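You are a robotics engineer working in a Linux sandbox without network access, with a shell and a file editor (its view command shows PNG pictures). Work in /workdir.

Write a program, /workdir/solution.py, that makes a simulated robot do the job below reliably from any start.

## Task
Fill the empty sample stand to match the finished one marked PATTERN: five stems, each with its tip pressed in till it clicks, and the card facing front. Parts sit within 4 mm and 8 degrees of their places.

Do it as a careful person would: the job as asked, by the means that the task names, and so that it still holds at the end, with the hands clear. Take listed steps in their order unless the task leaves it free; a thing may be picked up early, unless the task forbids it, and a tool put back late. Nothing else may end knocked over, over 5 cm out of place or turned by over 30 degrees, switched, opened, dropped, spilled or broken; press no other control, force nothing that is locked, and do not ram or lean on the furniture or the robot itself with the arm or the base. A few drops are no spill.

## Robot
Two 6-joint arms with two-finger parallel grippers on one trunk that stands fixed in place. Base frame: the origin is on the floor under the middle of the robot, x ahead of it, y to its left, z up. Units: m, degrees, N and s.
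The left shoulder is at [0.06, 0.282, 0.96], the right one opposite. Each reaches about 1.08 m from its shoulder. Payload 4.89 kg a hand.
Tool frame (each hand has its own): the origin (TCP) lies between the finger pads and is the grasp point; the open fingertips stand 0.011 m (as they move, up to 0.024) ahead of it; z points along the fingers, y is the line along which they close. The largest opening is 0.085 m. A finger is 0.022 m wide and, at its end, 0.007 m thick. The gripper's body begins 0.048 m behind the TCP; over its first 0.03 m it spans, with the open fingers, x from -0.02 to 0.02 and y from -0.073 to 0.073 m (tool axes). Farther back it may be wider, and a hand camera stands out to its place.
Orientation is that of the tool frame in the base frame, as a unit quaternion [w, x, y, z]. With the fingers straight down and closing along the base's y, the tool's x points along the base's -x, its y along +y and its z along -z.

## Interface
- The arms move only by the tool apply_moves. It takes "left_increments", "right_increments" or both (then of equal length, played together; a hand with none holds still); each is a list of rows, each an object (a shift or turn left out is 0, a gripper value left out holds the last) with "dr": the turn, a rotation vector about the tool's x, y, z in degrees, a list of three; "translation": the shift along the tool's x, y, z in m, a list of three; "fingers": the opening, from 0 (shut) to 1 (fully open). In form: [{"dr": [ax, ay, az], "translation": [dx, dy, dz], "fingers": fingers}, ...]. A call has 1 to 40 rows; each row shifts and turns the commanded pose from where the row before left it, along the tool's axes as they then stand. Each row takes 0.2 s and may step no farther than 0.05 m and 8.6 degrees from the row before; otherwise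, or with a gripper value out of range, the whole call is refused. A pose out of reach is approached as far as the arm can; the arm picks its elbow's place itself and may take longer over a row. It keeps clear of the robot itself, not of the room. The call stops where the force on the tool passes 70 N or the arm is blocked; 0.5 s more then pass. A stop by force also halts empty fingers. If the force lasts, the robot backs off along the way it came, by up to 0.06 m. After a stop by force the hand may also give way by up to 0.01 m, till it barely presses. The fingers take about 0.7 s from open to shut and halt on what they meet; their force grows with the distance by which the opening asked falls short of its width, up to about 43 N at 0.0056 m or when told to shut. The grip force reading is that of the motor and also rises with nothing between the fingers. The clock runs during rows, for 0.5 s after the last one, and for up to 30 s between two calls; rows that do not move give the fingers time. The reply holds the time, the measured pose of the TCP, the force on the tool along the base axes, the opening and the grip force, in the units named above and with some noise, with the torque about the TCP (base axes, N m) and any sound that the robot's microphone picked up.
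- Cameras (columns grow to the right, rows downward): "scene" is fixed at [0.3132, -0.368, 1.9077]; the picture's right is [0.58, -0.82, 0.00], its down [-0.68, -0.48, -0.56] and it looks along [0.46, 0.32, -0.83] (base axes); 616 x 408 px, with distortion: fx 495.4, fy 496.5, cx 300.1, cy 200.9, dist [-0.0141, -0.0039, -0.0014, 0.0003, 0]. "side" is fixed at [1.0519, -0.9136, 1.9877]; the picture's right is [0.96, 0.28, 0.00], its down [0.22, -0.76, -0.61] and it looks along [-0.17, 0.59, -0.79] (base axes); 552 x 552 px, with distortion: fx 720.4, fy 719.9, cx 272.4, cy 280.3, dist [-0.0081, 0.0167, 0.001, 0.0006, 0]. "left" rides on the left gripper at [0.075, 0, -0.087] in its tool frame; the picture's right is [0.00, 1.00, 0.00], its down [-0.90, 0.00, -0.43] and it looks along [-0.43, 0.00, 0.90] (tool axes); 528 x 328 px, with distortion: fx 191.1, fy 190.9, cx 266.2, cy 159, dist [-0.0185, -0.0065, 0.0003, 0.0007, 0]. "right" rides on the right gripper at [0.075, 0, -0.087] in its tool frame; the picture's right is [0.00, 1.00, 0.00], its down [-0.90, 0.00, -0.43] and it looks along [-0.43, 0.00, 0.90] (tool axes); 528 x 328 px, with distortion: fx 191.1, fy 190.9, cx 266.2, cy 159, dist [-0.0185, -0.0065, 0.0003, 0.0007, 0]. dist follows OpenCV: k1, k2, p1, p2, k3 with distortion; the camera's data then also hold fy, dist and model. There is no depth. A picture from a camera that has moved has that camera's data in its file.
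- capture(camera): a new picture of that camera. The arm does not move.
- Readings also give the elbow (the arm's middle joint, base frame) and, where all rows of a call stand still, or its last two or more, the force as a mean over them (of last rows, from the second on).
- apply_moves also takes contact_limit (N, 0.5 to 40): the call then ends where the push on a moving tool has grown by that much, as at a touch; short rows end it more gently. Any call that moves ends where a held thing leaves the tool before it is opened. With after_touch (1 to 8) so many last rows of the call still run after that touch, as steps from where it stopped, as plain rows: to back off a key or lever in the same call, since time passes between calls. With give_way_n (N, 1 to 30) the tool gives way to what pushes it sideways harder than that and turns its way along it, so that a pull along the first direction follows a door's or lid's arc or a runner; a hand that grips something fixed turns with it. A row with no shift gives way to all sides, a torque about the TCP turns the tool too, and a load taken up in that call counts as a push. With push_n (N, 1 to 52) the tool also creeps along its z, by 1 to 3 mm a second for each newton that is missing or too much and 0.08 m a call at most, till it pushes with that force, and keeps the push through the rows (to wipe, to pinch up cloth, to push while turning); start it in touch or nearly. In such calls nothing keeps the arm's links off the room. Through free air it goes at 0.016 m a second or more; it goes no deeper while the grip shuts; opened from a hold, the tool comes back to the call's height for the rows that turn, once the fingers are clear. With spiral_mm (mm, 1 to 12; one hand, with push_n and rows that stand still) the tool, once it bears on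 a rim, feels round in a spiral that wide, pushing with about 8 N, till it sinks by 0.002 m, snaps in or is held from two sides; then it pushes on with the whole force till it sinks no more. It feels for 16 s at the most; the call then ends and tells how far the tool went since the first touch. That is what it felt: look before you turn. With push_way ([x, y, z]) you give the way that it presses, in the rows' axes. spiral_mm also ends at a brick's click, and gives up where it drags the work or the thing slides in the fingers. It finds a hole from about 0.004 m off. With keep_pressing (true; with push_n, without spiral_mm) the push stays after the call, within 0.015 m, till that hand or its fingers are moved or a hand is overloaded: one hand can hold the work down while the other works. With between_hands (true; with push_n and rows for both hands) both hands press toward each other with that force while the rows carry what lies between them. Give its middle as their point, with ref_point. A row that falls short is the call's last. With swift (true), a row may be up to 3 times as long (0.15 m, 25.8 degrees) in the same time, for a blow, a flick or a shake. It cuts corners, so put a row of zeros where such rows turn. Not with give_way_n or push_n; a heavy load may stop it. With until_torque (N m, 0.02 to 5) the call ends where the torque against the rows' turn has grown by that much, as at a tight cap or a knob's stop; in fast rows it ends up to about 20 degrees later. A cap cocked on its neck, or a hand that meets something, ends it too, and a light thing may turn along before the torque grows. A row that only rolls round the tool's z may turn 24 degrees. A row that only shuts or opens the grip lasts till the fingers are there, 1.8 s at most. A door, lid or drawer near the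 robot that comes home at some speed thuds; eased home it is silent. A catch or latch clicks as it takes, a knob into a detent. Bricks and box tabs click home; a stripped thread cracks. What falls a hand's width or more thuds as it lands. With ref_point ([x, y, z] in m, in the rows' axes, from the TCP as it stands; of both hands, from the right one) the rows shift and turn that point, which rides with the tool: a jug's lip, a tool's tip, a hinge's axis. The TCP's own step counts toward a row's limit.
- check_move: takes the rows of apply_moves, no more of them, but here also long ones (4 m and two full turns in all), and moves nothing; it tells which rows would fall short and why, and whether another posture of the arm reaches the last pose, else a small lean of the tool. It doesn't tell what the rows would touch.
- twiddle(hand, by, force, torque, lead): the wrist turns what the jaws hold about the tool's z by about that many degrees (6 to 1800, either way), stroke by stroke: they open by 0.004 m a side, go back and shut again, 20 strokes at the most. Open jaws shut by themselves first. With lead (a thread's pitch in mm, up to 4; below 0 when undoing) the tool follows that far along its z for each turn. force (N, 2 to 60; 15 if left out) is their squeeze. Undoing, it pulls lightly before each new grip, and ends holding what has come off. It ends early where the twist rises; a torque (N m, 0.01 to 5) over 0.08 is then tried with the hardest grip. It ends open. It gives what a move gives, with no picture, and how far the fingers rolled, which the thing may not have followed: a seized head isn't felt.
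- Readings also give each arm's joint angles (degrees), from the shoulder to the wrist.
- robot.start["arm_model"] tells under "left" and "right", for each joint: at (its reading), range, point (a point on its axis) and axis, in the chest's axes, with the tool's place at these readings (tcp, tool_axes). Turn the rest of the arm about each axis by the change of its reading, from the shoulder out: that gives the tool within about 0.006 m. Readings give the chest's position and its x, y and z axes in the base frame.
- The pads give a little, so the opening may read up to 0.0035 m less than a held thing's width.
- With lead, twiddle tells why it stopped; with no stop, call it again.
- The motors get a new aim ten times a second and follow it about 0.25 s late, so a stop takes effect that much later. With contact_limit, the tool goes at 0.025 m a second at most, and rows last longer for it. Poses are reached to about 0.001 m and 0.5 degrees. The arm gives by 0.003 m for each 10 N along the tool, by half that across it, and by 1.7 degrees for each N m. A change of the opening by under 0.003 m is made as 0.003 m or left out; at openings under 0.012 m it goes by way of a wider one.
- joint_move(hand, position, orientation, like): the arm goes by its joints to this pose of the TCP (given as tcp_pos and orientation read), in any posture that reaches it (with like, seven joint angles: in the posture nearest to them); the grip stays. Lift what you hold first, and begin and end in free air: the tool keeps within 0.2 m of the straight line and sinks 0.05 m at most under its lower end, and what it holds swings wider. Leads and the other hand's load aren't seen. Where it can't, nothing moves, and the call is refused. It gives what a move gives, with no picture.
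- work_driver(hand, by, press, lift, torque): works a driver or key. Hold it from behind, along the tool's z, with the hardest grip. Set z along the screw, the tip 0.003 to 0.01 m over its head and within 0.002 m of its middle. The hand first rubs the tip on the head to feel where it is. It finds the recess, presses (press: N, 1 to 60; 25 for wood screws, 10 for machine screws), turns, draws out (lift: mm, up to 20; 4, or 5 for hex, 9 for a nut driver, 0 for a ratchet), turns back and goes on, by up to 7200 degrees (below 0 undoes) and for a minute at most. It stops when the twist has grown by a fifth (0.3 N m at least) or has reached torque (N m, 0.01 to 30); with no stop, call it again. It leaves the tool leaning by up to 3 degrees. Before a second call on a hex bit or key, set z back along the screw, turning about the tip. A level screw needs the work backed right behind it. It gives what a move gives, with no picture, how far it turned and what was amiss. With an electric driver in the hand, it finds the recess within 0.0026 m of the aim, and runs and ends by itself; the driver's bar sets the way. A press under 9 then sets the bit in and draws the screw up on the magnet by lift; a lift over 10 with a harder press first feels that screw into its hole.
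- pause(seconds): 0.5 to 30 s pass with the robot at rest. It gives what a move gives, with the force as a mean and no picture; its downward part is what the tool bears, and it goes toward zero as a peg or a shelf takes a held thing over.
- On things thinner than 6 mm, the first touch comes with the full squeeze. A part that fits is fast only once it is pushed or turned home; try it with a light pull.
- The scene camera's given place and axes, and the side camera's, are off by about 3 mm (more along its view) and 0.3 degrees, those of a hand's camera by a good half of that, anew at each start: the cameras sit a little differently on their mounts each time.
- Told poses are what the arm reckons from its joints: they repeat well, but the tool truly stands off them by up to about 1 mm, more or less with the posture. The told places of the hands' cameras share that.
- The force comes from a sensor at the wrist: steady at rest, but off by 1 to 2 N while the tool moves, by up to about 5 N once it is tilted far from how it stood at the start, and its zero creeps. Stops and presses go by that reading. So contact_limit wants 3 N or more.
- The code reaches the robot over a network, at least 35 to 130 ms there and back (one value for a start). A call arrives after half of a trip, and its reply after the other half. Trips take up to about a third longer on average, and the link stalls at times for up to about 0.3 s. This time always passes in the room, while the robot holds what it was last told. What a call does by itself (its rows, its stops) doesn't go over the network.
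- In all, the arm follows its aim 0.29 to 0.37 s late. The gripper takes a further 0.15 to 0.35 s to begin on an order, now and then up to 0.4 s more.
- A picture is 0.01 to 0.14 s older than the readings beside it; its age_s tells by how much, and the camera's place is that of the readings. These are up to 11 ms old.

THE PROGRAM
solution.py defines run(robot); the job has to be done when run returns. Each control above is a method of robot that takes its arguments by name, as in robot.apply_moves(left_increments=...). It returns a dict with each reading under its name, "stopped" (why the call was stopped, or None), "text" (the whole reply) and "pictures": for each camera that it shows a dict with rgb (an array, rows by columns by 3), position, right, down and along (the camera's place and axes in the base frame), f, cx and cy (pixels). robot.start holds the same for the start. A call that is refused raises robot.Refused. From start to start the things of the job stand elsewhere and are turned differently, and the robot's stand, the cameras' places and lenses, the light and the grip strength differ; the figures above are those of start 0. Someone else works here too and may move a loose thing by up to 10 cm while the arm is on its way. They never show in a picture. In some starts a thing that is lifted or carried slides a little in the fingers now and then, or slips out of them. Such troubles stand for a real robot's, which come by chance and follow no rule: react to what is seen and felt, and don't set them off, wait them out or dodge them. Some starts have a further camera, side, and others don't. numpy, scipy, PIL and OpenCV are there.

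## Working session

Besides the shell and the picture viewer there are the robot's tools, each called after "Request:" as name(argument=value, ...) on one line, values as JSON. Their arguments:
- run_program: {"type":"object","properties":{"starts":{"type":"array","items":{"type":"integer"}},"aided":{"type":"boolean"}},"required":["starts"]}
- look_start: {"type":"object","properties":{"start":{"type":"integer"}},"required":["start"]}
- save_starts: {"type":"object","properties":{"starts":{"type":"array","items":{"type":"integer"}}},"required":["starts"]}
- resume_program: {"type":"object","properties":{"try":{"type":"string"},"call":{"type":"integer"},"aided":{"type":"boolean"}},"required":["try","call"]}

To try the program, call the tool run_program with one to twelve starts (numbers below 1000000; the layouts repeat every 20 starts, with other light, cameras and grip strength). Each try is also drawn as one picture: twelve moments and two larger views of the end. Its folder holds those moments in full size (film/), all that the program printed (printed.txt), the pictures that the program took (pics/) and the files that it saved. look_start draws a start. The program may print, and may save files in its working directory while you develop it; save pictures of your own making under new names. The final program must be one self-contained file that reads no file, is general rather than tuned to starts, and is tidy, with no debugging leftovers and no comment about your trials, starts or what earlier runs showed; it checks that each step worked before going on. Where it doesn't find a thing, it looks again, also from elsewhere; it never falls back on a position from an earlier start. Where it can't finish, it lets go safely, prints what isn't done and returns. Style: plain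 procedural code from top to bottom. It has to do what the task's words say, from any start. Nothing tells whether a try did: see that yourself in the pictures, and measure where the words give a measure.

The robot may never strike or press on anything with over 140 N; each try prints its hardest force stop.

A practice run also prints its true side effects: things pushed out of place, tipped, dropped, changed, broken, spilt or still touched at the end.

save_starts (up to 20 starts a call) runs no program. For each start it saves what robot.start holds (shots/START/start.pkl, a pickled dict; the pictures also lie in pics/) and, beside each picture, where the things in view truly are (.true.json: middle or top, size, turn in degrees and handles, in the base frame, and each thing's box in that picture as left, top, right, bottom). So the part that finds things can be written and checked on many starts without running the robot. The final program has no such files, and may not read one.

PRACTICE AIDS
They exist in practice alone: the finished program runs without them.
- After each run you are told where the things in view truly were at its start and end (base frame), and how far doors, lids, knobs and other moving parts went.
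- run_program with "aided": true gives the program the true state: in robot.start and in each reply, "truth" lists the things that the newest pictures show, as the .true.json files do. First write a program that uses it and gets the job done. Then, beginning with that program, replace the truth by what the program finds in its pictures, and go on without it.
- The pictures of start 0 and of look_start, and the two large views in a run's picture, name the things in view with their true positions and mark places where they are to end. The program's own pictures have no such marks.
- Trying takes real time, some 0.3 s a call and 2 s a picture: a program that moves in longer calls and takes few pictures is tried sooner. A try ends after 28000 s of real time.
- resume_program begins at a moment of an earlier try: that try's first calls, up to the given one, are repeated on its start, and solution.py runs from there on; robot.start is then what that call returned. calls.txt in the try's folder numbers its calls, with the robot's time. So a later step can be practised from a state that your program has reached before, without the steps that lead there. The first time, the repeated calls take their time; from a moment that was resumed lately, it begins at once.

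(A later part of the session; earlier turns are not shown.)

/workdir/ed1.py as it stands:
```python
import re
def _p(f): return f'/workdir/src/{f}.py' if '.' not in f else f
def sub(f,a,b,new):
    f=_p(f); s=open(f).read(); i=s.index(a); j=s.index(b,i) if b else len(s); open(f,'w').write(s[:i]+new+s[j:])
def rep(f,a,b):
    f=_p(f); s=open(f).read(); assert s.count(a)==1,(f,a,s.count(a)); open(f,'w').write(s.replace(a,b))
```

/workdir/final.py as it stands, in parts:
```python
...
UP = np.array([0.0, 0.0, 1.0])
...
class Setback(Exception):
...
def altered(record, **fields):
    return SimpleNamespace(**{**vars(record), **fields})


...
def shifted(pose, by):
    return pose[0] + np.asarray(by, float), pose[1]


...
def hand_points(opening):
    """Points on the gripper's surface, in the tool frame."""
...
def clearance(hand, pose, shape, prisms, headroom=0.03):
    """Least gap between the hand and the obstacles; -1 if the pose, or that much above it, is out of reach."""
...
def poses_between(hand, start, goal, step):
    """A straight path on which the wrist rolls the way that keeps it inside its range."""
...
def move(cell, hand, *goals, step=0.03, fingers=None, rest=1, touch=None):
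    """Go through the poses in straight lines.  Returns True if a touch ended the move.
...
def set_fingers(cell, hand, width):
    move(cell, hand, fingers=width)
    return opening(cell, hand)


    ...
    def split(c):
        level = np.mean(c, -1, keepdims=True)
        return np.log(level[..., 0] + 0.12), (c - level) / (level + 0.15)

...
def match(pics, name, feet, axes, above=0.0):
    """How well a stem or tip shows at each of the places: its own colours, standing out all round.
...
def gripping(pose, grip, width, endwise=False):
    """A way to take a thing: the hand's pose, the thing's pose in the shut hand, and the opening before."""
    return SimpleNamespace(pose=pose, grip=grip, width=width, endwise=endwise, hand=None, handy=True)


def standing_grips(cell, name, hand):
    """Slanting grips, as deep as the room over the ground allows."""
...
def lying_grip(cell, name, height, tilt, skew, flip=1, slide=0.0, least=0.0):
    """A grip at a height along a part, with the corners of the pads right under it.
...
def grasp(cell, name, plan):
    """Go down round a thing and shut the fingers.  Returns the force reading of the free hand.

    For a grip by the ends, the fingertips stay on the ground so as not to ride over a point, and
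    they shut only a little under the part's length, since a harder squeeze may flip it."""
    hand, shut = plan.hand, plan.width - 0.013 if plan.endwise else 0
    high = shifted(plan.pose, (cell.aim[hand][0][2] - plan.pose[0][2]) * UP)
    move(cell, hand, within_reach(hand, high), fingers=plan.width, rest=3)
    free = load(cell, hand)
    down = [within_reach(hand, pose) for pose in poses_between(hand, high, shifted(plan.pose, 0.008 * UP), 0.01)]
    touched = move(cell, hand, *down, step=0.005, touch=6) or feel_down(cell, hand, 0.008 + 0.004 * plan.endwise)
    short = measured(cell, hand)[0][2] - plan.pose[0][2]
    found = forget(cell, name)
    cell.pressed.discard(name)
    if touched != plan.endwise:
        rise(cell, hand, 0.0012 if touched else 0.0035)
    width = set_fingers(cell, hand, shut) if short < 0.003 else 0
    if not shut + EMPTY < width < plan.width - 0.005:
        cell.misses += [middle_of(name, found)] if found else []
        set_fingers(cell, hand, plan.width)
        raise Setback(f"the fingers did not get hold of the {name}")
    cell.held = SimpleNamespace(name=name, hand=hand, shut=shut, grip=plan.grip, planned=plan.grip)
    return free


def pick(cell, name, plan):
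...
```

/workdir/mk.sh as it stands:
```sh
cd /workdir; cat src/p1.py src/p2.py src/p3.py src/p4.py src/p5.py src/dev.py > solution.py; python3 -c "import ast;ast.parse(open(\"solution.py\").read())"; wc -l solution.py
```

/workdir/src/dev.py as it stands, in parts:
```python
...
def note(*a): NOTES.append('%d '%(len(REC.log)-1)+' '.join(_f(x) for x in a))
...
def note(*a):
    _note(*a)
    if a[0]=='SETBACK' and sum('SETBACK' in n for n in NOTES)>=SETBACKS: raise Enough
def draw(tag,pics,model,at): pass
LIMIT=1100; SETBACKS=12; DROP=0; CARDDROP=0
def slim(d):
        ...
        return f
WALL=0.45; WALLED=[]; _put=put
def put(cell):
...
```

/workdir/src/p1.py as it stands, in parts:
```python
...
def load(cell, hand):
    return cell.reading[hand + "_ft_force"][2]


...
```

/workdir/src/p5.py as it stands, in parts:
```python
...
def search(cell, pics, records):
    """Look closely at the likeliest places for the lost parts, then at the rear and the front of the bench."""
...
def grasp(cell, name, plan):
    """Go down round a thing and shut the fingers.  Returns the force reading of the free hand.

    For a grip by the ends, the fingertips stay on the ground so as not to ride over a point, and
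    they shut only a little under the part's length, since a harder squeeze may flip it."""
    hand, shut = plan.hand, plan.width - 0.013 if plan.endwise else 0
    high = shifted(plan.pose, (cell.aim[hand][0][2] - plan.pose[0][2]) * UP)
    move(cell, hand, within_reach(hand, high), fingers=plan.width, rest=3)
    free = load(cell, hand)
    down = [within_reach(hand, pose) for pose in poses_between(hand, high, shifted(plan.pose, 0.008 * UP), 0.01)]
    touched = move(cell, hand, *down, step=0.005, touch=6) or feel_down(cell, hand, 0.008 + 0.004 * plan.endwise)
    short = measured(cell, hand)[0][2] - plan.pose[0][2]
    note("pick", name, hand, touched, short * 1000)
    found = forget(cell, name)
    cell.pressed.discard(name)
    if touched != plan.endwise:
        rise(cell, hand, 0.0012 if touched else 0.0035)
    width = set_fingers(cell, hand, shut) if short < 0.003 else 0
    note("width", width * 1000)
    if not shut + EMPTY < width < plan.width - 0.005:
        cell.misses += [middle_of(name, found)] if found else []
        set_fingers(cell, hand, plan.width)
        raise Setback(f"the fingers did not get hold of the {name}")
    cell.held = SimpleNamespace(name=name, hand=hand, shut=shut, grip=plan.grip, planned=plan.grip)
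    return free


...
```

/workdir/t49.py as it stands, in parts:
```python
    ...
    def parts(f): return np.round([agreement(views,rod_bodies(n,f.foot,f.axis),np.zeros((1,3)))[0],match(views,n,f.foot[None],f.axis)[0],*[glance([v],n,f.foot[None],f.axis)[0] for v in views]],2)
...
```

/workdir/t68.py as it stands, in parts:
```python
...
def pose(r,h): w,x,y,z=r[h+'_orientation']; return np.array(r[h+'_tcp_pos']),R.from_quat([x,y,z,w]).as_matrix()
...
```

```bash
cd /workdir && cat > st2.py <<'E'
import glob,pickle,re,os,sys,numpy as np
for f in sorted(glob.glob(f'runs/{sys.argv[1]}_*/notes.txt')):
    d=os.path.dirname(f); L=pickle.load(open(d+'/log.pkl','rb')); lines=open(f).read().split('\n'); T={}; TT=[]
    for n,k,r in L:
        if isinstance(r,dict) and r.get('truth'):
            t=r['truth']; T={**T,**{x['name']:x for x in (t.get('things') if isinstance(t,dict) else t)}}
        TT.append(T)
    for i,l in enumerate(lines):
        m=re.match(r'(\d+) pick (.*?) (left|right) (True|False) (\S+)',l)
        if not m or m[2]=='card': continue
        n=int(m[1]); r=L[n][2]; h=m[3]; w=r[h+'_opening']; nxt=[x.split(' ',1)[1][:30] for x in lines[i+1:i+3] if re.search('width|SETB|HEARD',x)]
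        if w>0.027 or len(nxt)>1:
            t=TT[n].get('large flocked tip' if m[2]=='flocked tip' else m[2]); s=TT[n]['empty sample stand']; a=np.radians(s['yaw']+90); R=np.array([[np.cos(a),-np.sin(a)],[np.sin(a),np.cos(a)]])
            rel=lambda p:((np.array(p[:2])-s['centre'][:2])@R*1000).round(0)
            ask=[x['fingers'] for k in range(n+1,n+3) for key,v in L[k][1].items() if key.endswith('ments') for x in v if 'fingers' in x]
            q=r[h+'_orientation']; 
            from scipy.spatial.transform import Rotation as Ro
            M=Ro.from_quat([*q[1:],q[0]]).as_matrix()
            print(d[-3:],n,m[2][:8],m[4][0],m[5],'open %.0f ask %.0f z %.4f'%(w*1000,ask[0]*85 if ask else -1,r[h+'_tcp_pos'][2]),'part',rel(t['centre']) if t else'','tcp',rel(r[h+'_tcp_pos']),'y',(M[:2,1]@R).round(2),'z %.2f'%M[2,2],'|',' / '.join(nxt))
E
python3 st2.py 064
```

```text
312 255 silicone F -0.193 open 31 ask 0 z 0.7768 part [ -42. -103.] tcp [ -49. -113.] y [-0.61  0.79] z -0.96 | width 2.3
312 336 flocked  F 0.137 open 36 ask 0 z 0.7751 part [-55.  44.] tcp [-56.  43.] y [-0.07  1.  ] z -1.00 | width 9.5
312 502 lip brus F 0.237 open 28 ask 0 z 0.7752 part [-54.  62.] tcp [-55.  61.] y [-0.01  1.  ] z -1.00 | width 8.4
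313 220 mascara  T 16.5 open 44 ask 44 z 0.7903 part [-41.  15.] tcp [-48.  15.] y [-0.07  1.  ] z -1.00 | width 0 / SETBACK the fingers did not ge
313 250 mascara  T -1.8 open 44 ask 31 z 0.7720 part [-41.  15.] tcp [-48.  16.] y [-0.02  1.  ] z -1.00 | width 36.0
313 470 steel ba T -1.7 open 32 ask 19 z 0.7731 part [-45. -48.] tcp [-55. -46.] y [0.05 1.  ] z -1.00 | width 19.2 / SETBACK the fingers did not ge
313 682 steel ba T 17.7 open 32 ask 32 z 0.7925 part [-44. -47.] tcp [  3. 123.] y [-0.99  0.11] z -1.00 | width 0 / SETBACK the fingers did not ge
313 818 lip brus T 17.1 open 39 ask 39 z 0.7913 part [-45. -67.] tcp [-47. -65.] y [0.05 1.  ] z -1.00 | width 0 / SETBACK the fingers did not ge
313 888 steel ba T 5.4 open 33 ask 33 z 0.7802 part [-45. -46.] tcp [-49. -89.] y [-0.01  1.  ] z -1.00 | width 0 / SETBACK the fingers did not ge
313 975 lip brus T 17.2 open 41 ask 41 z 0.7912 part [-45. -67.] tcp [-45. -66.] y [0.02 1.  ] z -1.00 | width 0 / SETBACK the fingers did not ge
313 1059 lip brus T 5.2 open 40 ask 39 z 0.7794 part [-45. -67.] tcp [-48. -65.] y [0.06 1.  ] z -1.00 | width 0 / SETBACK the fingers did not ge
315 245 silicone T -1.3 open 36 ask 23 z 0.7732 part [-44.  63.] tcp [-51.  64.] y [-0.03 -1.  ] z -1.00 | width 27.2
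317 214 mascara  T -1.6 open 44 ask 31 z 0.7722 part [-41.  17.] tcp [-49.  16.] y [-0.08 -1.  ] z -1.00 | width 35.5
317 273 silicone T -1.6 open 37 ask 24 z 0.7728 part [-140. -386.] tcp [-142. -395.] y [-0.97  0.22] z -1.00 | width 28.7
317 411 flocked  T -1.4 open 39 ask 26 z 0.7729 part [-40.  46.] tcp [-47.  47.] y [0.04 1.  ] z -1.00 | width 32.0
317 540 lip brus T -1.3 open 42 ask 29 z 0.7726 part [-41.  79.] tcp [-48.  77.] y [-0.01 -1.  ] z -1.00 | width 35.2
318 187 mascara  T -1.6 open 43 ask 30 z 0.7722 part [ 155. -198.] tcp [ 152. -198.] y [-0.21  0.98] z -1.00 | width 36.0
318 482 mascara  T 17.1 open 43 ask 43 z 0.7909 part [-40. -35.] tcp [-46. -28.] y [-0.07  1.  ] z -1.00 | width 0 / SETBACK the fingers did not ge
318 512 mascara  T 17.0 open 44 ask 44 z 0.7908 part [-40. -35.] tcp [-47. -34.] y [-0.08 -1.  ] z -1.00 | width 0 / SETBACK the fingers did not ge
319 459 silicone T -1.4 open 36 ask 23 z 0.7731 part [-41.   7.] tcp [-49.   5.] y [-0.07  1.  ] z -1.00 | width 22.9 / SETBACK the fingers did not ge
319 668 lip brus T -1.5 open 42 ask 29 z 0.7724 part [ 103. -143.] tcp [ 104. -143.] y [-0.31  0.95] z -1.00 | width 35.7
```

```bash
cd /workdir && awk '$1>=480' runs/064_start318/notes.txt | grep -E 'fits|suspects|sight|pick|SETB|END' | cut -c1-190 | head -30; sed -n '/^def plan_rescue/,/^def in_the_way/p' src/p4.py | tail -16
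```

```text
480 sight mascara brush 0.960 [2.2 5.8 0.000]
482 pick mascara brush right True 17.1
483 SETBACK the fingers did not get hold of the mascara brush
501 suspects [[0.984 0.805 -0.131] [0.637 0.859 -0.209] [0.506 0.924 0.079] [0.499 0.901 0.277] [0.480 0.879 -0.016] [0.475 0.954 0.056]]
507 fits 3 [[mas 1.1]] mascara brush [0.806 -0.136 0.754] [-0.179 -0.981 -0.070] None
512 pick mascara brush right True 17.0
513 SETBACK the fingers did not get hold of the mascara brush
531 suspects [[0.777 0.805 -0.131] [0.570 0.859 -0.209] [0.504 0.880 -0.017] [0.492 1.1 0.082] [0.486 0.952 0.058] [0.462 0.927 0.077]]
537 fits 3 [[mas 0.935]] mascara brush [0.806 -0.136 0.754] [-0.188 -0.980 -0.070] None
543 fits 3 [[mas 0.822]] mascara brush [0.858 -0.195 0.774] [0.214 0.974 -0.070] None
550 fits 3 [[mas 1.0]] mascara brush [0.905 -0.038 0.788] [0.000 0.000 1.0] None
552 fits 1 [[mas -0.400]] mascara brush [1.1 0.114 0.754] [0.825 0.561 -0.070] None
576 suspects [[0.533 0.804 -0.131] [0.802 0.970 0.011] [0.633 0.942 0.058] [0.592 0.957 0.064] [0.459 0.844 -0.247] [0.363 0.672 0.193]]
581 fits 2 [[mas 0.504]] mascara brush [0.993 0.037 0.758] [-0.141 -0.956 0.258] None
587 fits 2 [[mas 0.801]] mascara brush [0.922 0.072 0.792] [0.677 0.158 -0.719] None
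593 fits 3 [[mas 0.797]] mascara brush [0.842 -0.224 0.754] [0.986 -0.151 -0.070] None
600 fits 3 [[mas 0.339]] mascara brush [0.650 0.160 0.754] [0.044 -0.997 -0.070] None
655 END real 778.1 cpu 153.0 sim 1505.0
                for skew in span(30, 10) for slide in span(0.0075, 0.0025)]
    options += [(2 + abs(tilt) / 60 + abs(skew) / 100, part.length / 2, tilt, 90 + skew, 0.003)
                for skew in span(15, 15) for tilt in (-30, -15, 15, 30)]
    best, merit, random = None, -np.inf, np.random.default_rng(len(cell.misses))
    for hand, flip, (cost, height, tilt, skew, slide) in itertools.product(SIDE, (1, -1), options):
        cost += 0.2 * hands_for(cell.parts[name].foot).index(hand) + random.uniform(0, 0.2 * len(cell.misses))
        if 2 - cost > merit:
            plan = lying_grip(cell, name, height, tilt, skew, flip, slide)
            room = clearance(hand, plan.pose, hand_points(plan.width), around(height))
            if room > least and 400 * min(room, 0.005) - cost > merit:
                best, merit = plan, 400 * min(room, 0.005) - cost
                best.hand, best.handy = hand, room > 0.002 and not plan.endwise
    return best


def in_the_way(cell, name):
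```

```bash
cd /workdir && python3 - <<'E'
from ed1 import *
rep('p4','''    """A way to take a thing: the hand's pose, the thing's pose in the shut hand, and the opening before."""
    return SimpleNamespace(pose=pose, grip=grip, width=width, endwise=endwise, hand=None, handy=True)
''','''    """A way to take a thing: the hand's pose, the thing's pose in the shut hand, and the opening before.

    Next to a wall the hand comes down a little "aside" and slides in from there."""
    return SimpleNamespace(pose=pose, grip=grip, width=width, endwise=endwise, aside=np.zeros(3), hand=None, handy=True)
''')
rep('p4','''            room = clearance(hand, plan.pose, hand_points(plan.width), around(height))
            if room > least and 400 * min(room, 0.005) - cost > merit:
                best, merit = plan, 400 * min(room, 0.005) - cost
                best.hand, best.handy = hand, room > 0.002 and not plan.endwise
''','''            room = clearance(hand, plan.pose, hand_points(plan.width), around(height))
            plan.hand, plan.handy = hand, room > 0.002 and not plan.endwise
            for away in (0, 0.006, -0.006)[:0 if room <= least else 3 if room < 0.004 else 1]:
                aside = away * np.cross(plan.pose[1][:, 1], UP)
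                gap = clearance(hand, shifted(plan.pose, aside), hand_points(plan.width), around(height))
                worth = 400 * min(gap, 0.005) - cost - 80 * abs(away)
                if worth > merit:
                    best, merit = altered(plan, aside=aside), worth
''')
rep('p5','''    hand, shut = plan.hand, plan.width - 0.013 if plan.endwise else 0
    high = shifted(plan.pose, (cell.aim[hand][0][2] - plan.pose[0][2]) * UP)
''','''    hand, entry, shut = plan.hand, shifted(plan.pose, plan.aside), plan.width - 0.013 if plan.endwise else 0
    high = shifted(entry, (cell.aim[hand][0][2] - entry[0][2]) * UP)
''')
rep('p5','poses_between(hand, high, shifted(plan.pose, 0.008 * UP), 0.01)','poses_between(hand, high, shifted(entry, 0.008 * UP), 0.01)')
rep('p5','''    width = set_fingers(cell, hand, shut) if short''','''    if plan.aside.any() and short < 0.003:
        move(cell, hand, shifted(cell.aim[hand], -plan.aside), step=0.002, touch=6)
    width = set_fingers(cell, hand, shut) if short''')
rep('p5','''grip=plan.grip, planned=plan.grip)
''','''grip=plan.grip, planned=plan.grip)
    if plan.aside.any():
        move(cell, hand, shifted(cell.aim[hand], plan.aside + 0.002 * UP), step=0.002)
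''')
rep('p5','note("pick", name, hand, touched, short * 1000)','note("pick", name, hand, touched, short * 1000, plan.aside * 1000, plan.endwise)')
E
python3 fin.py; sed -i 's/^WALL=0.45;/WALL=0.6;/; s/^LIMIT=1100/LIMIT=1300/' src/dev.py; sh mk.sh
cat > t120.py <<'E'
import numpy as np,time
for f in ('final_v2.py','final.py'):
    G={}; exec(open(f).read(),G); print(f); S=G['SimpleNamespace']
    for name in ('silicone tip','mascara brush','steel ball tip','white stem'):
        for gap,ang in ((0,0),(0.003,8),(0.007,0),(0.012,0),(0.01,35),(0.015,80)):
            cell=S(spots={'stand':np.array([.803,-.083,11]),'pattern':np.array([.793,.171,-9]),'tip board':np.array([.766,-.38,0]),'stem board':np.array([.67,.142,-3])},card_in='tip board',card_to='stand',area=(0.6,0.88,-.63,.37),parts={},pressed=set(),misses=[],sockets={**{n:i for i,n in enumerate(G['STEMS'])},**{n:i for i,n in enumerate(G['TIPS'])}})
            for i,n in enumerate(G['STEMS']):
                if n!=name: cell.parts[n]=G['place'](G['goal_of'](cell,n)[0],nest=5+i)
            cell.parts['lip brush']=G['place'](G['goal_of'](cell,'lip brush')[0],nest=5)
            st=G['on_bench'](cell.spots['stand']); p=G['carry'](st,[-0.035-G['RODS'][name].radii.max()-gap,0.06,0])
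            cell.parts[name]=G['place'](*G['lying'](name,p,101+ang)); t=time.time(); pl=G['plan_rescue'](cell,name)
            print('  ',name[:5],gap,ang,None if pl is None else '%s end %d w %.0f tcp %s z %.2f aside %s'%(pl.hand[0],pl.endwise,pl.width*1000,(G['local'](st,pl.pose[0])[:2]*1000).round(0),pl.pose[1][2,2],(getattr(pl,'aside',np.zeros(3))@st[1]*1000).round(0)[:2]),'%.1fs'%(time.time()-t))
E
python3 t120.py > o1.txt; paste <(sed -n 2,25p o1.txt | cut -c1-62 | sed 's/aside.*//') <(sed -n 27,50p o1.txt | cut -c14-)
```

```text
2153 lines
2270 solution.py
   silic 0 0 r end 1 w 38 tcp [-48.  60.] z -1.00 	r end 1 w 38 tcp [-46.  60.] z -1.00 aside [-6. -0.] 2.2s
   silic 0.003 8 r end 1 w 37 tcp [-51.  60.] z -1.00 	3 8 r end 1 w 37 tcp [-51.  60.] z -1.00 aside [0. 0.] 2.0s
   silic 0.007 0 r end 1 w 38 tcp [-53.  60.] z -1.00 	7 0 r end 1 w 38 tcp [-53.  60.] z -1.00 aside [0. 0.] 1.7s
   silic 0.012 0 r end 1 w 38 tcp [-53.  60.] z -1.00 	2 0 r end 1 w 38 tcp [-53.  60.] z -1.00 aside [0. 0.] 1.5s
   silic 0.01 35 r end 1 w 34 tcp [-53.  60.] z -1.00 	 35 r end 0 w 32 tcp [-50.  59.] z -1.00 aside [-6.  1.] 1.2s
   silic 0.015 80 r end 0 w 20 tcp [-55.  60.] z -1.00 	5 80 r end 0 w 20 tcp [-55.  60.] z -1.00 aside [0. 0.] 0.1s
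   masca 0 0 r end 1 w 43 tcp [-47.  60.] z -1.00 	r end 1 w 43 tcp [-47.  60.] z -1.00 aside [-6. -0.] 2.3s
   masca 0.003 8 r end 1 w 44 tcp [-50.  60.] z -1.00 	3 8 r end 1 w 44 tcp [-47.  60.] z -1.00 aside [-6.  0.] 2.2s
   masca 0.007 0 r end 1 w 43 tcp [-51.  60.] z -1.00 	7 0 r end 1 w 43 tcp [-51.  60.] z -1.00 aside [0. 0.] 1.4s
   masca 0.012 0 r end 1 w 43 tcp [-51.  60.] z -1.00 	2 0 r end 1 w 43 tcp [-51.  60.] z -1.00 aside [0. 0.] 1.0s
   masca 0.01 35 r end 1 w 42 tcp [-54.  60.] z -1.00 	 35 r end 1 w 42 tcp [-54.  60.] z -1.00 aside [0. 0.] 1.7s
   masca 0.015 80 r end 0 w 17 tcp [-54.  60.] z -1.00 	5 80 r end 0 w 17 tcp [-54.  60.] z -1.00 aside [0. 0.] 0.1s
   steel 0 0 r end 1 w 32 tcp [-48.  60.] z -1.00 	r end 1 w 32 tcp [-46.  60.] z -1.00 aside [-6. -0.] 1.9s
   steel 0.003 8 r end 1 w 33 tcp [-51.  60.] z -1.00 	3 8 r end 1 w 33 tcp [-51.  60.] z -1.00 aside [0. 0.] 2.0s
   steel 0.007 0 r end 1 w 32 tcp [-53.  60.] z -1.00 	7 0 r end 1 w 32 tcp [-53.  60.] z -1.00 aside [0. 0.] 1.4s
   steel 0.012 0 r end 1 w 32 tcp [-53.  60.] z -1.00 	2 0 r end 1 w 32 tcp [-53.  60.] z -1.00 aside [0. 0.] 1.4s
   steel 0.01 35 r end 0 w 23 tcp [-64.  76.] z -1.00 	 35 r end 0 w 20 tcp [-61.  71.] z -1.00 aside [-5.  4.] 1.2s
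   steel 0.015 80 r end 0 w 20 tcp [-63.  61.] z -1.00 	5 80 r end 0 w 20 tcp [-63.  61.] z -1.00 aside [0. 0.] 0.0s
   white 0 0 r end 1 w 60 tcp [-52.  60.] z -1.00 	r end 1 w 60 tcp [-52.  60.] z -1.00 aside [0. 0.] 2.5s
   white 0.003 8 r end 1 w 63 tcp [-54.  60.] z -1.00 	3 8 r end 1 w 63 tcp [-54.  60.] z -1.00 aside [0. 0.] 2.4s
   white 0.007 0 r end 1 w 60 tcp [-51.  60.] z -1.00 	7 0 r end 1 w 60 tcp [-51.  60.] z -1.00 aside [0. 0.] 2.0s
   white 0.012 0 r end 1 w 60 tcp [-56.  60.] z -1.00 	2 0 r end 1 w 60 tcp [-56.  60.] z -1.00 aside [0. 0.] 1.9s
   white 0.01 35 r end 0 w 22 tcp [-64.  74.] z -1.00 	 35 r end 0 w 22 tcp [-64.  74.] z -1.00 aside [0. 0.] 0.4s
   white 0.015 80 r end 0 w 14 tcp [-76.  63.] z -1.00 	5 80 r end 0 w 14 tcp [-76.  63.] z -1.00 aside [0. 0.] 0.0s
```

```bash
cd /workdir && python3 - <<'E'
from ed1 import *
sub('p4','        if 2 - cost > merit:\n','    return best\n\n\ndef in_the_way','''        if 2 - cost <= merit:
            continue
        plan = lying_grip(cell, name, height, tilt, skew, flip, slide)
        room = clearance(hand, plan.pose, hand_points(plan.width), around(height))
        if room <= least:
            continue
        for away in (0, 0.006, -0.006) if room < 0.004 else (0,):
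            aside = away * np.cross(plan.pose[1][:, 1], UP)
            gap = clearance(hand, shifted(plan.pose, aside), hand_points(plan.width), around(height))
            worth = 400 * min(gap, 0.005) - cost - 80 * abs(away)
            if worth > merit:
                best, merit = altered(plan, hand=hand, aside=aside, handy=room > 0.002 and not plan.endwise), worth
''')
E
python3 fin.py; sh mk.sh; python3 t120.py > o2.txt; diff <(sed 's/ [0-9.]*s$//' o1.txt) <(sed 's/ [0-9.]*s$//' o2.txt) && echo same
```

```text
2155 lines
2272 solution.py
same
```

Request:
run_program(starts=[313,318,339,321,324,337], aided=true)

```text
start 313: the program ran to its end; ended at 1069 s after 504 calls; force stops 0; side effects: none; picture: runs/065_start313/film.png
truly, at the start (base frame, m): empty sample stand middle [0.803, -0.083, 0.765], turned -79.0 degrees; header card middle [0.806, -0.38, 0.808], turned -90.0 degrees; pink sample stem middle [0.667, 0.096, 0.784], turned -93.0 degrees; white sample stem middle [0.675, 0.234, 0.784], turned -93.0 degrees; blue sample stem middle [0.665, 0.05, 0.784], turned -93.0 degrees; gold sample stem middle [0.672, 0.188, 0.784], turned -93.0 degrees; green sample stem middle [0.67, 0.142, 0.784], turned -93.0 degrees; mascara brush middle [0.609, -0.273, 0.754], turned 154.0 degrees; silicone tip middle [0.646, -0.533, 0.756], turned -129.0 degrees; large flocked tip middle [0.731, -0.422, 0.774], turned -90.0 degrees; steel ball tip middle [0.731, -0.38, 0.771], turned -90.0 degrees; lip brush middle [0.698, -0.523, 0.754], turned -40.0 degrees; stem board middle [0.67, 0.142, 0.756], turned -93.0 degrees; pattern stand middle [0.793, 0.171, 0.803], turned -99.0 degrees; tip board middle [0.766, -0.38, 0.765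], turned -90.0 degrees
truly, at the end (base frame, m): empty sample stand middle [0.804, -0.083, 0.765], turned -79.0 degrees; header card middle [0.825, -0.078, 0.813], turned -79.0 degrees; pink sample stem middle [0.774, -0.003, 0.785], turned -127.0 degrees; white sample stem middle [0.782, -0.044, 0.785], turned -93.0 degrees; blue sample stem middle [0.789, -0.086, 0.785], turned -94.0 degrees; gold sample stem middle [0.798, -0.127, 0.785], turned -97.0 degrees; green sample stem middle [0.806, -0.168, 0.785], turned -95.0 degrees; mascara brush middle [0.774, -0.003, 0.824], turned -147.0 degrees; silicone tip middle [0.782, -0.044, 0.821], turned -101.0 degrees; large flocked tip middle [0.79, -0.086, 0.822], turned -34.0 degrees; steel ball tip middle [0.798, -0.127, 0.819], turned -34.0 degrees; lip brush middle [0.806, -0.168, 0.824], turned -56.0 degrees; tip tray middle [0.695, 0.519, 0.757], turned 0.0 degrees; mobile phone middle [0.7, 0.6, 0.754], turned -87.0 degrees; flocked tip middle [0.734, 0.517, 0.757], turned -81.0 degrees; flocked tip middle [0.737, 0.508, 0.757], turned -75.0 degrees
truly, parts that move: right press trigger slides from 0 (shut) to 3 (open) mm: -0 at the start, -0 to -0 on the way, -0 at the end; staking pin slides from 0 (shut) to 6 (open) mm: -0 at the start, -0 to -0 on the way, -0 at the end
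Setback: WALL silicone tip
Setback: WALL lip brush
The stand matches the pattern.

start 318: the program ran to its end; ended at 1882 s after 814 calls; force stops 0; side effects: none; picture: runs/065_start318/film.png
truly, at the start (base frame, m): empty sample stand middle [0.853, -0.114, 0.765], turned -103.0 degrees; header card middle [0.902, -0.37, 0.808], turned -90.0 degrees; pink sample stem middle [0.763, 0.098, 0.784], turned -92.0 degrees; white sample stem middle [0.768, 0.236, 0.784], turned -92.0 degrees; blue sample stem middle [0.761, 0.052, 0.784], turned -92.0 degrees; gold sample stem middle [0.766, 0.19, 0.784], turned -92.0 degrees; green sample stem middle [0.764, 0.144, 0.784], turned -92.0 degrees; mascara brush middle [0.948, -0.347, 0.754], turned 167.0 degrees; silicone tip middle [0.778, -0.442, 0.756], turned -90.0 degrees; large flocked tip middle [0.827, -0.413, 0.774], turned -90.0 degrees; lip brush middle [0.765, -0.086, 0.754], turned -28.0 degrees; tip board middle [0.862, -0.37, 0.765], turned -90.0 degrees; stem board middle [0.764, 0.144, 0.756], turned -92.0 degrees
truly, at the end (base frame, m): empty sample stand middle [0.857, -0.114, 0.765], turned -107.0 degrees; header card middle [0.879, -0.121, 0.813], turned -107.0 degrees; pink sample stem middle [0.868, -0.03, 0.785], turned -152.0 degrees; white sample stem middle [0.856, -0.07, 0.785], turned -123.0 degrees; blue sample stem middle [0.843, -0.11, 0.785], turned -122.0 degrees; gold sample stem middle [0.83, -0.15, 0.785], turned -123.0 degrees; green sample stem middle [0.819, -0.19, 0.785], turned -124.0 degrees; mascara brush middle [0.868, -0.03, 0.824], turned 92.0 degrees; silicone tip middle [0.856, -0.07, 0.821], turned -130.0 degrees; large flocked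 tip middle [0.843, -0.11, 0.822], turned -40.0 degrees; steel ball tip middle [0.831, -0.15, 0.819], turned -39.0 degrees; lip brush middle [0.819, -0.19, 0.824], turned -129.0 degrees; tip tray middle [0.795, 0.519, 0.757], turned 0.0 degrees; mobile phone middle [0.8, 0.6, 0.754], turned -87.0 degrees; flocked tip middle [0.819, 0.53, 0.757], turned 152.0 degrees
truly, parts that move: right press trigger slides from 0 (shut) to 3 (open) mm: -0 at the start, -0 to -0 on the way, -0 at the end; staking pin slides from 0 (shut) to 6 (open) mm: -0 at the start, -0 to -0 on the way, -0 at the end
Setback: WALL mascara brush
Setback: WALL silicone tip
Setback: WALL flocked tip
Setback: WALL steel ball tip
Setback: the fingers did not get hold of the steel ball tip
The stand matches the pattern.

start 339: the program ran to its end; ended at 2453 s after 1074 calls; force stops 0; side effects: none; picture: runs/065_start339/film.png
truly, at the start (base frame, m): empty sample stand middle [0.791, -0.074, 0.765], turned -96.0 degrees; header card middle [0.798, -0.325, 0.808], turned -92.0 degrees; pink sample stem middle [0.666, 0.129, 0.784], turned -79.0 degrees; white sample stem middle [0.64, 0.265, 0.784], turned -79.0 degrees; blue sample stem middle [0.674, 0.084, 0.784], turned -79.0 degrees; gold sample stem middle [0.649, 0.22, 0.784], turned -79.0 degrees; green sample stem middle [0.657, 0.175, 0.784], turned -79.0 degrees; mascara brush middle [0.662, -0.251, 0.754], turned -143.0 degrees; silicone tip middle [0.72, -0.407, 0.773], turned -92.0 degrees; large flocked tip middle [0.722, -0.365, 0.774], turned -92.0 degrees; lip brush middle [0.844, -0.238, 0.754], turned -6.0 degrees; stem board middle [0.657, 0.175, 0.756], turned -79.0 degrees; tip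 board middle [0.758, -0.324, 0.765], turned -92.0 degrees; pattern stand middle [0.803, 0.216, 0.803], turned -84.0 degrees
truly, at the end (base frame, m): empty sample stand middle [0.792, -0.075, 0.765], turned -95.0 degrees; header card middle [0.816, -0.077, 0.813], turned -95.0 degrees; pink sample stem middle [0.787, 0.01, 0.785], turned -127.0 degrees; white sample stem middle [0.782, -0.032, 0.785], turned -99.0 degrees; blue sample stem middle [0.779, -0.074, 0.785], turned -99.0 degrees; gold sample stem middle [0.774, -0.116, 0.785], turned -99.0 degrees; green sample stem middle [0.771, -0.158, 0.785], turned -99.0 degrees; mascara brush middle [0.787, 0.01, 0.824], turned -119.0 degrees; silicone tip middle [0.782, -0.032, 0.821], turned -118.0 degrees; large flocked tip middle [0.779, -0.074, 0.822], turned -53.0 degrees; steel ball tip middle [0.752, -0.047, 0.754], turned 177.0 degrees; lip brush middle [0.753, -0.027, 0.754], turned -34.0 degrees; tip tray middle [0.695, 0.569, 0.757], turned 0.0 degrees; mobile phone middle [0.7, 0.65, 0.754], turned -87.0 degrees; tip board middle [0.76, -0.32, 0.765], turned -90.0 degrees
truly, parts that move: right press trigger slides from 0 (shut) to 3 (open) mm: -0 at the start, -0 to -0 on the way, -0 at the end; staking pin slides from 0 (shut) to 6 (open) mm: -0 at the start, -0 to -0 on the way, -0 at the end
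Setback: WALL silicone tip
Setback: the fingers did not get hold of the silicone tip
Setback: WALL steel ball tip
Setback: WALL lip brush
Setback: the fingers did not get hold of the lip brush
Setback: the fingers did not get hold of the lip brush
Setback: the fingers did not get hold of the steel ball tip
Not done: steel ball tip, lip brush

start 321: the program ran to its end; ended at 1656 s after 717 calls; force stops 0; side effects: none; picture: runs/065_start321/film.png
truly, at the start (base frame, m): empty sample stand middle [0.9, -0.026, 0.765], turned -91.0 degrees; header card middle [0.907, -0.28, 0.808], turned -91.0 degrees; pink sample stem middle [0.76, 0.177, 0.784], turned -83.0 degrees; white sample stem middle [0.742, 0.315, 0.784], turned -83.0 degrees; blue sample stem middle [0.765, 0.131, 0.784], turned -83.0 degrees; gold sample stem middle [0.748, 0.269, 0.784], turned -83.0 degrees; green sample stem middle [0.754, 0.223, 0.784], turned -83.0 degrees; silicone tip middle [0.835, -0.456, 0.756], turned -117.0 degrees; large flocked tip middle [0.832, -0.321, 0.774], turned -91.0 degrees; steel ball tip middle [0.832, -0.279, 0.771], turned -91.0 degrees; lip brush middle [0.813, -0.127, 0.754], turned -156.0 degrees; stem board middle [0.754, 0.223, 0.756], turned -83.0 degrees; pattern stand middle [0.893, 0.244, 0.803], turned -92.0 degrees; tip tray middle [0.795, 0.619, 0.757], turned 0.0 degrees
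truly, at the end (base frame, m): empty sample stand middle [0.907, -0.024, 0.765], turned -93.0 degrees; header card middle [0.929, -0.025, 0.813], turned -92.0 degrees; pink sample stem middle [0.896, 0.061, 0.785], turned -137.0 degrees; white sample stem middle [0.895, 0.019, 0.785], turned -96.0 degrees; blue sample stem middle [0.893, -0.024, 0.785], turned -100.0 degrees; gold sample stem middle [0.891, -0.065, 0.785], turned -100.0 degrees; green sample stem middle [0.889, -0.107, 0.785], turned -84.0 degrees; mascara brush middle [0.896, 0.061, 0.824], turned 20.0 degrees; silicone tip middle [0.895, 0.019, 0.821], turned -169.0 degrees; large flocked tip middle [0.893, -0.023, 0.822], turned -73.0 degrees; lip brush middle [0.889, -0.107, 0.824], turned -115.0 degrees; tip tray middle [0.795, 0.619, 0.757], turned 0.0 degrees
truly, parts that move: right press trigger slides from 0 (shut) to 3 (open) mm: -0 at the start, -0 to -0 on the way, -0 at the end; staking pin slides from 0 (shut) to 6 (open) mm: -0 at the start, -0 to -0 on the way, -0 at the end
Setback: WALL mascara brush
Setback: WALL silicone tip
Setback: WALL steel ball tip
The stand matches the pattern.

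start 324: the program ran to its end; ended at 2334 s after 1003 calls; force stops 0; side effects: none; picture: runs/065_start324/film.png
truly, at the start (base frame, m): empty sample stand middle [0.876, 0.028, 0.765], turned -93.0 degrees; header card middle [0.906, -0.23, 0.808], turned -90.0 degrees; pink sample stem middle [0.771, 0.25, 0.784], turned -91.0 degrees; white sample stem middle [0.774, 0.389, 0.784], turned -91.0 degrees; blue sample stem middle [0.77, 0.204, 0.784], turned -91.0 degrees; gold sample stem middle [0.773, 0.343, 0.784], turned -91.0 degrees; green sample stem middle [0.772, 0.297, 0.784], turned -91.0 degrees; silicone tip middle [0.836, -0.441, 0.756], turned -50.0 degrees; large flocked tip middle [0.831, -0.272, 0.774], turned -90.0 degrees; steel ball tip middle [0.831, -0.23, 0.771], turned -90.0 degrees; lip brush middle [0.723, -0.122, 0.754], turned -159.0 degrees; tip board middle [0.866, -0.23, 0.765], turned -90.0 degrees; stem board middle [0.772, 0.297, 0.756], turned -91.0 degrees
truly, at the end (base frame, m): empty sample stand middle [0.878, 0.029, 0.765], turned -92.0 degrees; header card middle [0.901, 0.028, 0.813], turned -92.0 degrees; pink sample stem middle [0.867, 0.114, 0.785], turned -138.0 degrees; white sample stem middle [0.866, 0.072, 0.785], turned -108.0 degrees; blue sample stem middle [0.865, 0.03, 0.785], turned -109.0 degrees; gold sample stem middle [0.863, -0.012, 0.785], turned -110.0 degrees; green sample stem middle [0.861, -0.054, 0.785], turned -109.0 degrees; mascara brush middle [0.868, 0.114, 0.824], turned 152.0 degrees; silicone tip middle [0.866, 0.072, 0.821], turned -70.0 degrees; large flocked tip middle [0.865, 0.03, 0.822], turned -25.0 degrees; steel ball tip middle [0.836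, 0.072, 0.754], turned -22.0 degrees; lip brush middle [0.861, -0.054, 0.824], turned 156.0 degrees; flocked tip middle [0.754, 0.657, 0.757], turned -71.0 degrees; flocked tip middle [0.773, 0.646, 0.757], turned -97.0 degrees; flocked tip middle [0.764, 0.679, 0.757], turned -67.0 degrees; flocked tip middle [0.787, 0.653, 0.757], turned -111.0 degrees
truly, parts that move: staking pin slides from 0 (shut) to 6 (open) mm: -0 at the start, -0 to -0 on the way, -0 at the end; right press trigger slides from 0 (shut) to 3 (open) mm: -0 at the start, -0 to -0 on the way, -0 at the end
Setback: WALL silicone tip
Setback: the fingers did not get hold of the silicone tip
Setback: WALL flocked tip
Setback: WALL steel ball tip
Setback: WALL lip brush
Setback: the lip brush slipped out of the fingers
Setback: WALL mascara brush
Not done: steel ball tip

start 337: the program ran to its end; ended at 1841 s after 889 calls; force stops 0; side effects: none; picture: runs/065_start337/film.png
truly, at the start (base frame, m): empty sample stand middle [0.849, 0.047, 0.765], turned -77.0 degrees; header card middle [0.853, -0.234, 0.808], turned -87.0 degrees; pink sample stem middle [0.719, 0.252, 0.784], turned -88.0 degrees; white sample stem middle [0.714, 0.39, 0.784], turned -88.0 degrees; blue sample stem middle [0.721, 0.206, 0.784], turned -88.0 degrees; gold sample stem middle [0.716, 0.344, 0.784], turned -88.0 degrees; green sample stem middle [0.718, 0.298, 0.784], turned -88.0 degrees; mascara brush middle [0.724, 0.086, 0.754], turned -144.0 degrees; silicone tip middle [0.799, -0.361, 0.756], turned -86.0 degrees; large flocked tip middle [0.78, -0.28, 0.774], turned -87.0 degrees; lip brush middle [0.697, -0.227, 0.754], turned -151.0 degrees; tip board middle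 [0.813, -0.236, 0.765], turned -87.0 degrees; stem board middle [0.718, 0.298, 0.756], turned -88.0 degrees
truly, at the end (base frame, m): empty sample stand middle [0.855, 0.053, 0.765], turned -74.0 degrees; header card middle [0.879, 0.06, 0.813], turned -74.0 degrees; pink sample stem middle [0.818, 0.13, 0.785], turned -116.0 degrees; white sample stem middle [0.83, 0.09, 0.785], turned -86.0 degrees; blue sample stem middle [0.841, 0.049, 0.785], turned -87.0 degrees; gold sample stem middle [0.853, 0.009, 0.785], turned -89.0 degrees; green sample stem middle [0.866, -0.032, 0.785], turned -125.0 degrees; mascara brush middle [0.818, 0.13, 0.824], turned 124.0 degrees; silicone tip middle [0.83, 0.09, 0.821], turned -55.0 degrees; large flocked tip middle [0.841, 0.049, 0.822], turned -29.0 degrees; stem board middle [0.718, 0.298, 0.756], turned -88.0 degrees; tip tray middle [0.745, 0.669, 0.757], turned 0.0 degrees; flocked tip middle [0.788, 0.658, 0.757], turned -75.0 degrees
truly, parts that move: right press trigger slides from 0 (shut) to 3 (open) mm: -0 at the start, -0 to -0 on the way, -0 at the end; staking pin slides from 0 (shut) to 6 (open) mm: -0 at the start, -0 to -0 on the way, -0 at the end
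Setback: WALL silicone tip
Setback: the place for the steel ball tip is no longer where it was
Setback: the steel ball tip has not clicked
Setback: WALL lip brush
Setback: the fingers did not get hold of the lip brush
Not done: steel ball tip
```

```bash
cd /workdir && python3 st2.py 065 | cut -c1-170; grep -E 'fits|suspects|sight|pick|SETB|END|goal|press|peck|width' runs/065_start337/notes.txt | awk '$1>330' | cut -c1-150 | head -70
```

```text
313 248 silicone T -1.6 open 37 ask 24 z 0.7728 part [-42.   7.] tcp [-53.  11.] y [0.04 1.  ] z -1.00 | width 28.5
313 406 lip brus T -2.0 open 42 ask 29 z 0.7719 part [-41. -42.] tcp [-53. -41.] y [-0.01  1.  ] z -1.00 | width 36.0
318 224 mascara  T -1.5 open 43 ask 30 z 0.7723 part [ 157. -198.] tcp [ 154. -198.] y [-0.2   0.98] z -1.00 | width 36.0
318 349 silicone F -0.193 open 32 ask 0 z 0.7768 part [-48.   2.] tcp [-54.   2.] y [0.03 1.  ] z -0.97 | width 11.2
318 439 mascara  T -1.7 open 44 ask 31 z 0.7721 part [-40. -33.] tcp [-53. -32.] y [0.08 1.  ] z -1.00 | width 36.0
318 558 steel ba T 1.6 open 32 ask 18 z 0.7764 part [-47.  60.] tcp [-53.  69.] y [-0.02 -1.  ] z -1.00 | width 18.5 / SETBACK the fingers did not ge
318 651 steel ba F 0.437 open 29 ask 0 z 0.7754 part [-47.  67.] tcp [-58.  70.] y [-0.08  1.  ] z -1.00 | width 11.2
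321 217 mascara  F 0.337 open 41 ask 0 z 0.7753 part [  50. -321.] tcp [  46. -326.] y [-0.04  1.  ] z -1.00 | width 9.7
321 281 mascara  T -1.7 open 44 ask 31 z 0.7721 part [-41.  67.] tcp [-54.  66.] y [ 0.04 -1.  ] z -1.00 | width 36.1
321 381 silicone F 0.037 open 40 ask 0 z 0.7750 part [-46.   9.] tcp [-56.   2.] y [-0.14  0.99] z -1.00 | width 10.3
321 594 steel ba F -0.363 open 27 ask 0 z 0.7746 part [-48. -69.] tcp [-56. -65.] y [-0.09  1.  ] z -1.00 | width 11.3
324 235 silicone T -1.6 open 37 ask 24 z 0.7728 part [-41.  45.] tcp [-54.  45.] y [0.03 1.  ] z -1.00 | width 24.0 / SETBACK the fingers did not ge
324 334 flocked  T -1.6 open 38 ask 25 z 0.7727 part [-41. -38.] tcp [-52. -38.] y [ 0.02 -1.  ] z -1.00 | width 32.4
324 612 lip brus T -1.6 open 42 ask 29 z 0.7723 part [-40. -62.] tcp [-53. -59.] y [-0.04 -1.  ] z -1.00 | width 35.6
324 648 lip brus T -1.6 open 42 ask 29 z 0.7723 part [ -70. -174.] tcp [ -76. -175.] y [-0.  1.] z -1.00 | width 35.6
324 879 mascara  T -1.8 open 44 ask 31 z 0.7720 part [-41. -29.] tcp [-51. -29.] y [-0.02  1.  ] z -1.00 | width 36.0
337 203 silicone T -1.4 open 37 ask 24 z 0.7730 part [-140. -386.] tcp [-142. -394.] y [-0.98  0.22] z -1.00 | width 29.1
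337 266 silicone F 0.207 open 31 ask 0 z 0.7772 part [-42. -89.] tcp [ -55. -101.] y [ 0.5  -0.87] z -0.96 | width 2.8
337 674 lip brus T -1.3 open 41 ask 28 z 0.7727 part [-44.  68.] tcp [-54.  66.] y [-0.09  1.  ] z -1.00 | width 28.3 / SETBACK the fingers did not ge
339 250 silicone T -1.7 open 36 ask 23 z 0.7728 part [-42.  47.] tcp [-53.  48.] y [-0.02 -1.  ] z -1.00 | width 22.8 / SETBACK the fingers did not ge
339 478 lip brus T -1.6 open 42 ask 29 z 0.7723 part [  66. -158.] tcp [  63. -159.] y [-0.06  1.  ] z -1.00 | width 35.2
339 597 lip brus T 7.4 open 41 ask 41 z 0.7814 part [-43.  44.] tcp [-55.  46.] y [0.11 0.99] z -1.00 | width 0 / SETBACK the fingers did not ge
339 754 lip brus T 8.6 open 39 ask 39 z 0.7828 part [-43.  44.] tcp [-53.  46.] y [ 0.04 -1.  ] z -1.00 | width 0 / SETBACK the fingers did not ge
339 923 steel ba F 0.209 open 20 ask 0 z 0.7951 part [-42.  24.] tcp [  26. -366.] y [-0.98  0.21] z -0.70 | width 0.000 / SETBACK the fingers did not ge
337 peck [0.000 0.000]
339 press 3.8 5.3 False
340 press 5.6 4.9 False
341 press 6.2 4.7 False
342 press 7.3 3.4 False
343 press 7.7 3.1 False
344 press 8.9 2.7 False
345 press 10.1 2.1 False
346 press 8.4 -0.175 True
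351 sight steel ball tip 1.1 [0.000 0.000 0.000]
354 pick steel ball tip right False 0.244 [0.000 0.000 0.000] False
355 width 12.0
362 goal steel ball tip 0.212 0.472 [1.0 1.1 0.187] [-0.108 -0.002 -0.000] [0.052 0.275 0.099]
369 peck [0.000 0.000]
371 press 0.500 2.8 False
372 press -0.500 2.1 False
373 press -0.200 1.1 False
374 press 0.600 -0.014 False
375 press 3.2 -0.290 False
376 press 4.9 -0.368 False
377 press 6.3 -0.454 False
378 press 7.9 -0.554 False
379 press 9.6 -0.629 False
381 peck [-4.4 0.000]
383 press 0.900 3.0 False
384 press 0.600 2.0 False
385 press 0.500 0.786 False
386 press 1.1 -0.314 False
387 press 0.500 -1.3 False
388 press 0.500 -2.4 False
390 peck [4.4 0.000]
392 press 0.100 3.5 False
393 press -0.200 2.3 False
394 press 0.300 1.3 False
395 press 0.100 0.386 False
396 press 2.5 -0.190 False
397 press 4.1 -0.268 False
398 press 5.9 -0.354 False
399 press 7.6 -0.461 False
400 press 9.2 -0.529 False
402 peck [0.000 0.000]
404 press 0.500 4.3 False
405 press 0.800 3.1 False
406 press 1.0 2.0 False
407 press 1.4 0.204 False
408 press 3.5 -0.090 False
409 press 5.2 -0.268 False
410 press 7.3 -0.354 False
411 press 8.7 -0.361 False
413 peck [-2.0 -4.0]
415 press 4.8 5.7 False
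416 press 6.8 5.5 False
417 press 8.5 5.4 False
419 peck [-2.0 4.0]
421 press 0.100 3.9 False
422 press 0.000 2.8 False
423 press 0.500 1.7 False
424 press 0.700 0.586 False
425 press 0.300 -0.214 False
426 press -0.300 -2.3 False
430 goal steel ball tip 0.120 0.365 [-0.076 -0.634 0.567] [-0.290 0.541 -0.000] [0.052 0.290 0.523]
430 SETBACK the place for the steel ball tip is no longer where it was
443 fits 3 [[ste 1.3]] steel ball tip [0.704 0.092 0.754] [-0.325 0.919 0.225] None
464 sight steel ball tip 1.6 [4.7 2.3 0.000]
467 pick steel ball tip left False 0.012 [0.000 0.000 0.000] False
468 width 11.2
475 goal steel ball tip 0.395 0.648 [0.003 0.593 -0.283] [0.017 -0.135 0.000] [0.229 -0.167 -0.404]
488 peck [0.000 0.000]
490 press 2.7 5.2 False
491 press 4.4 5.2 False
```

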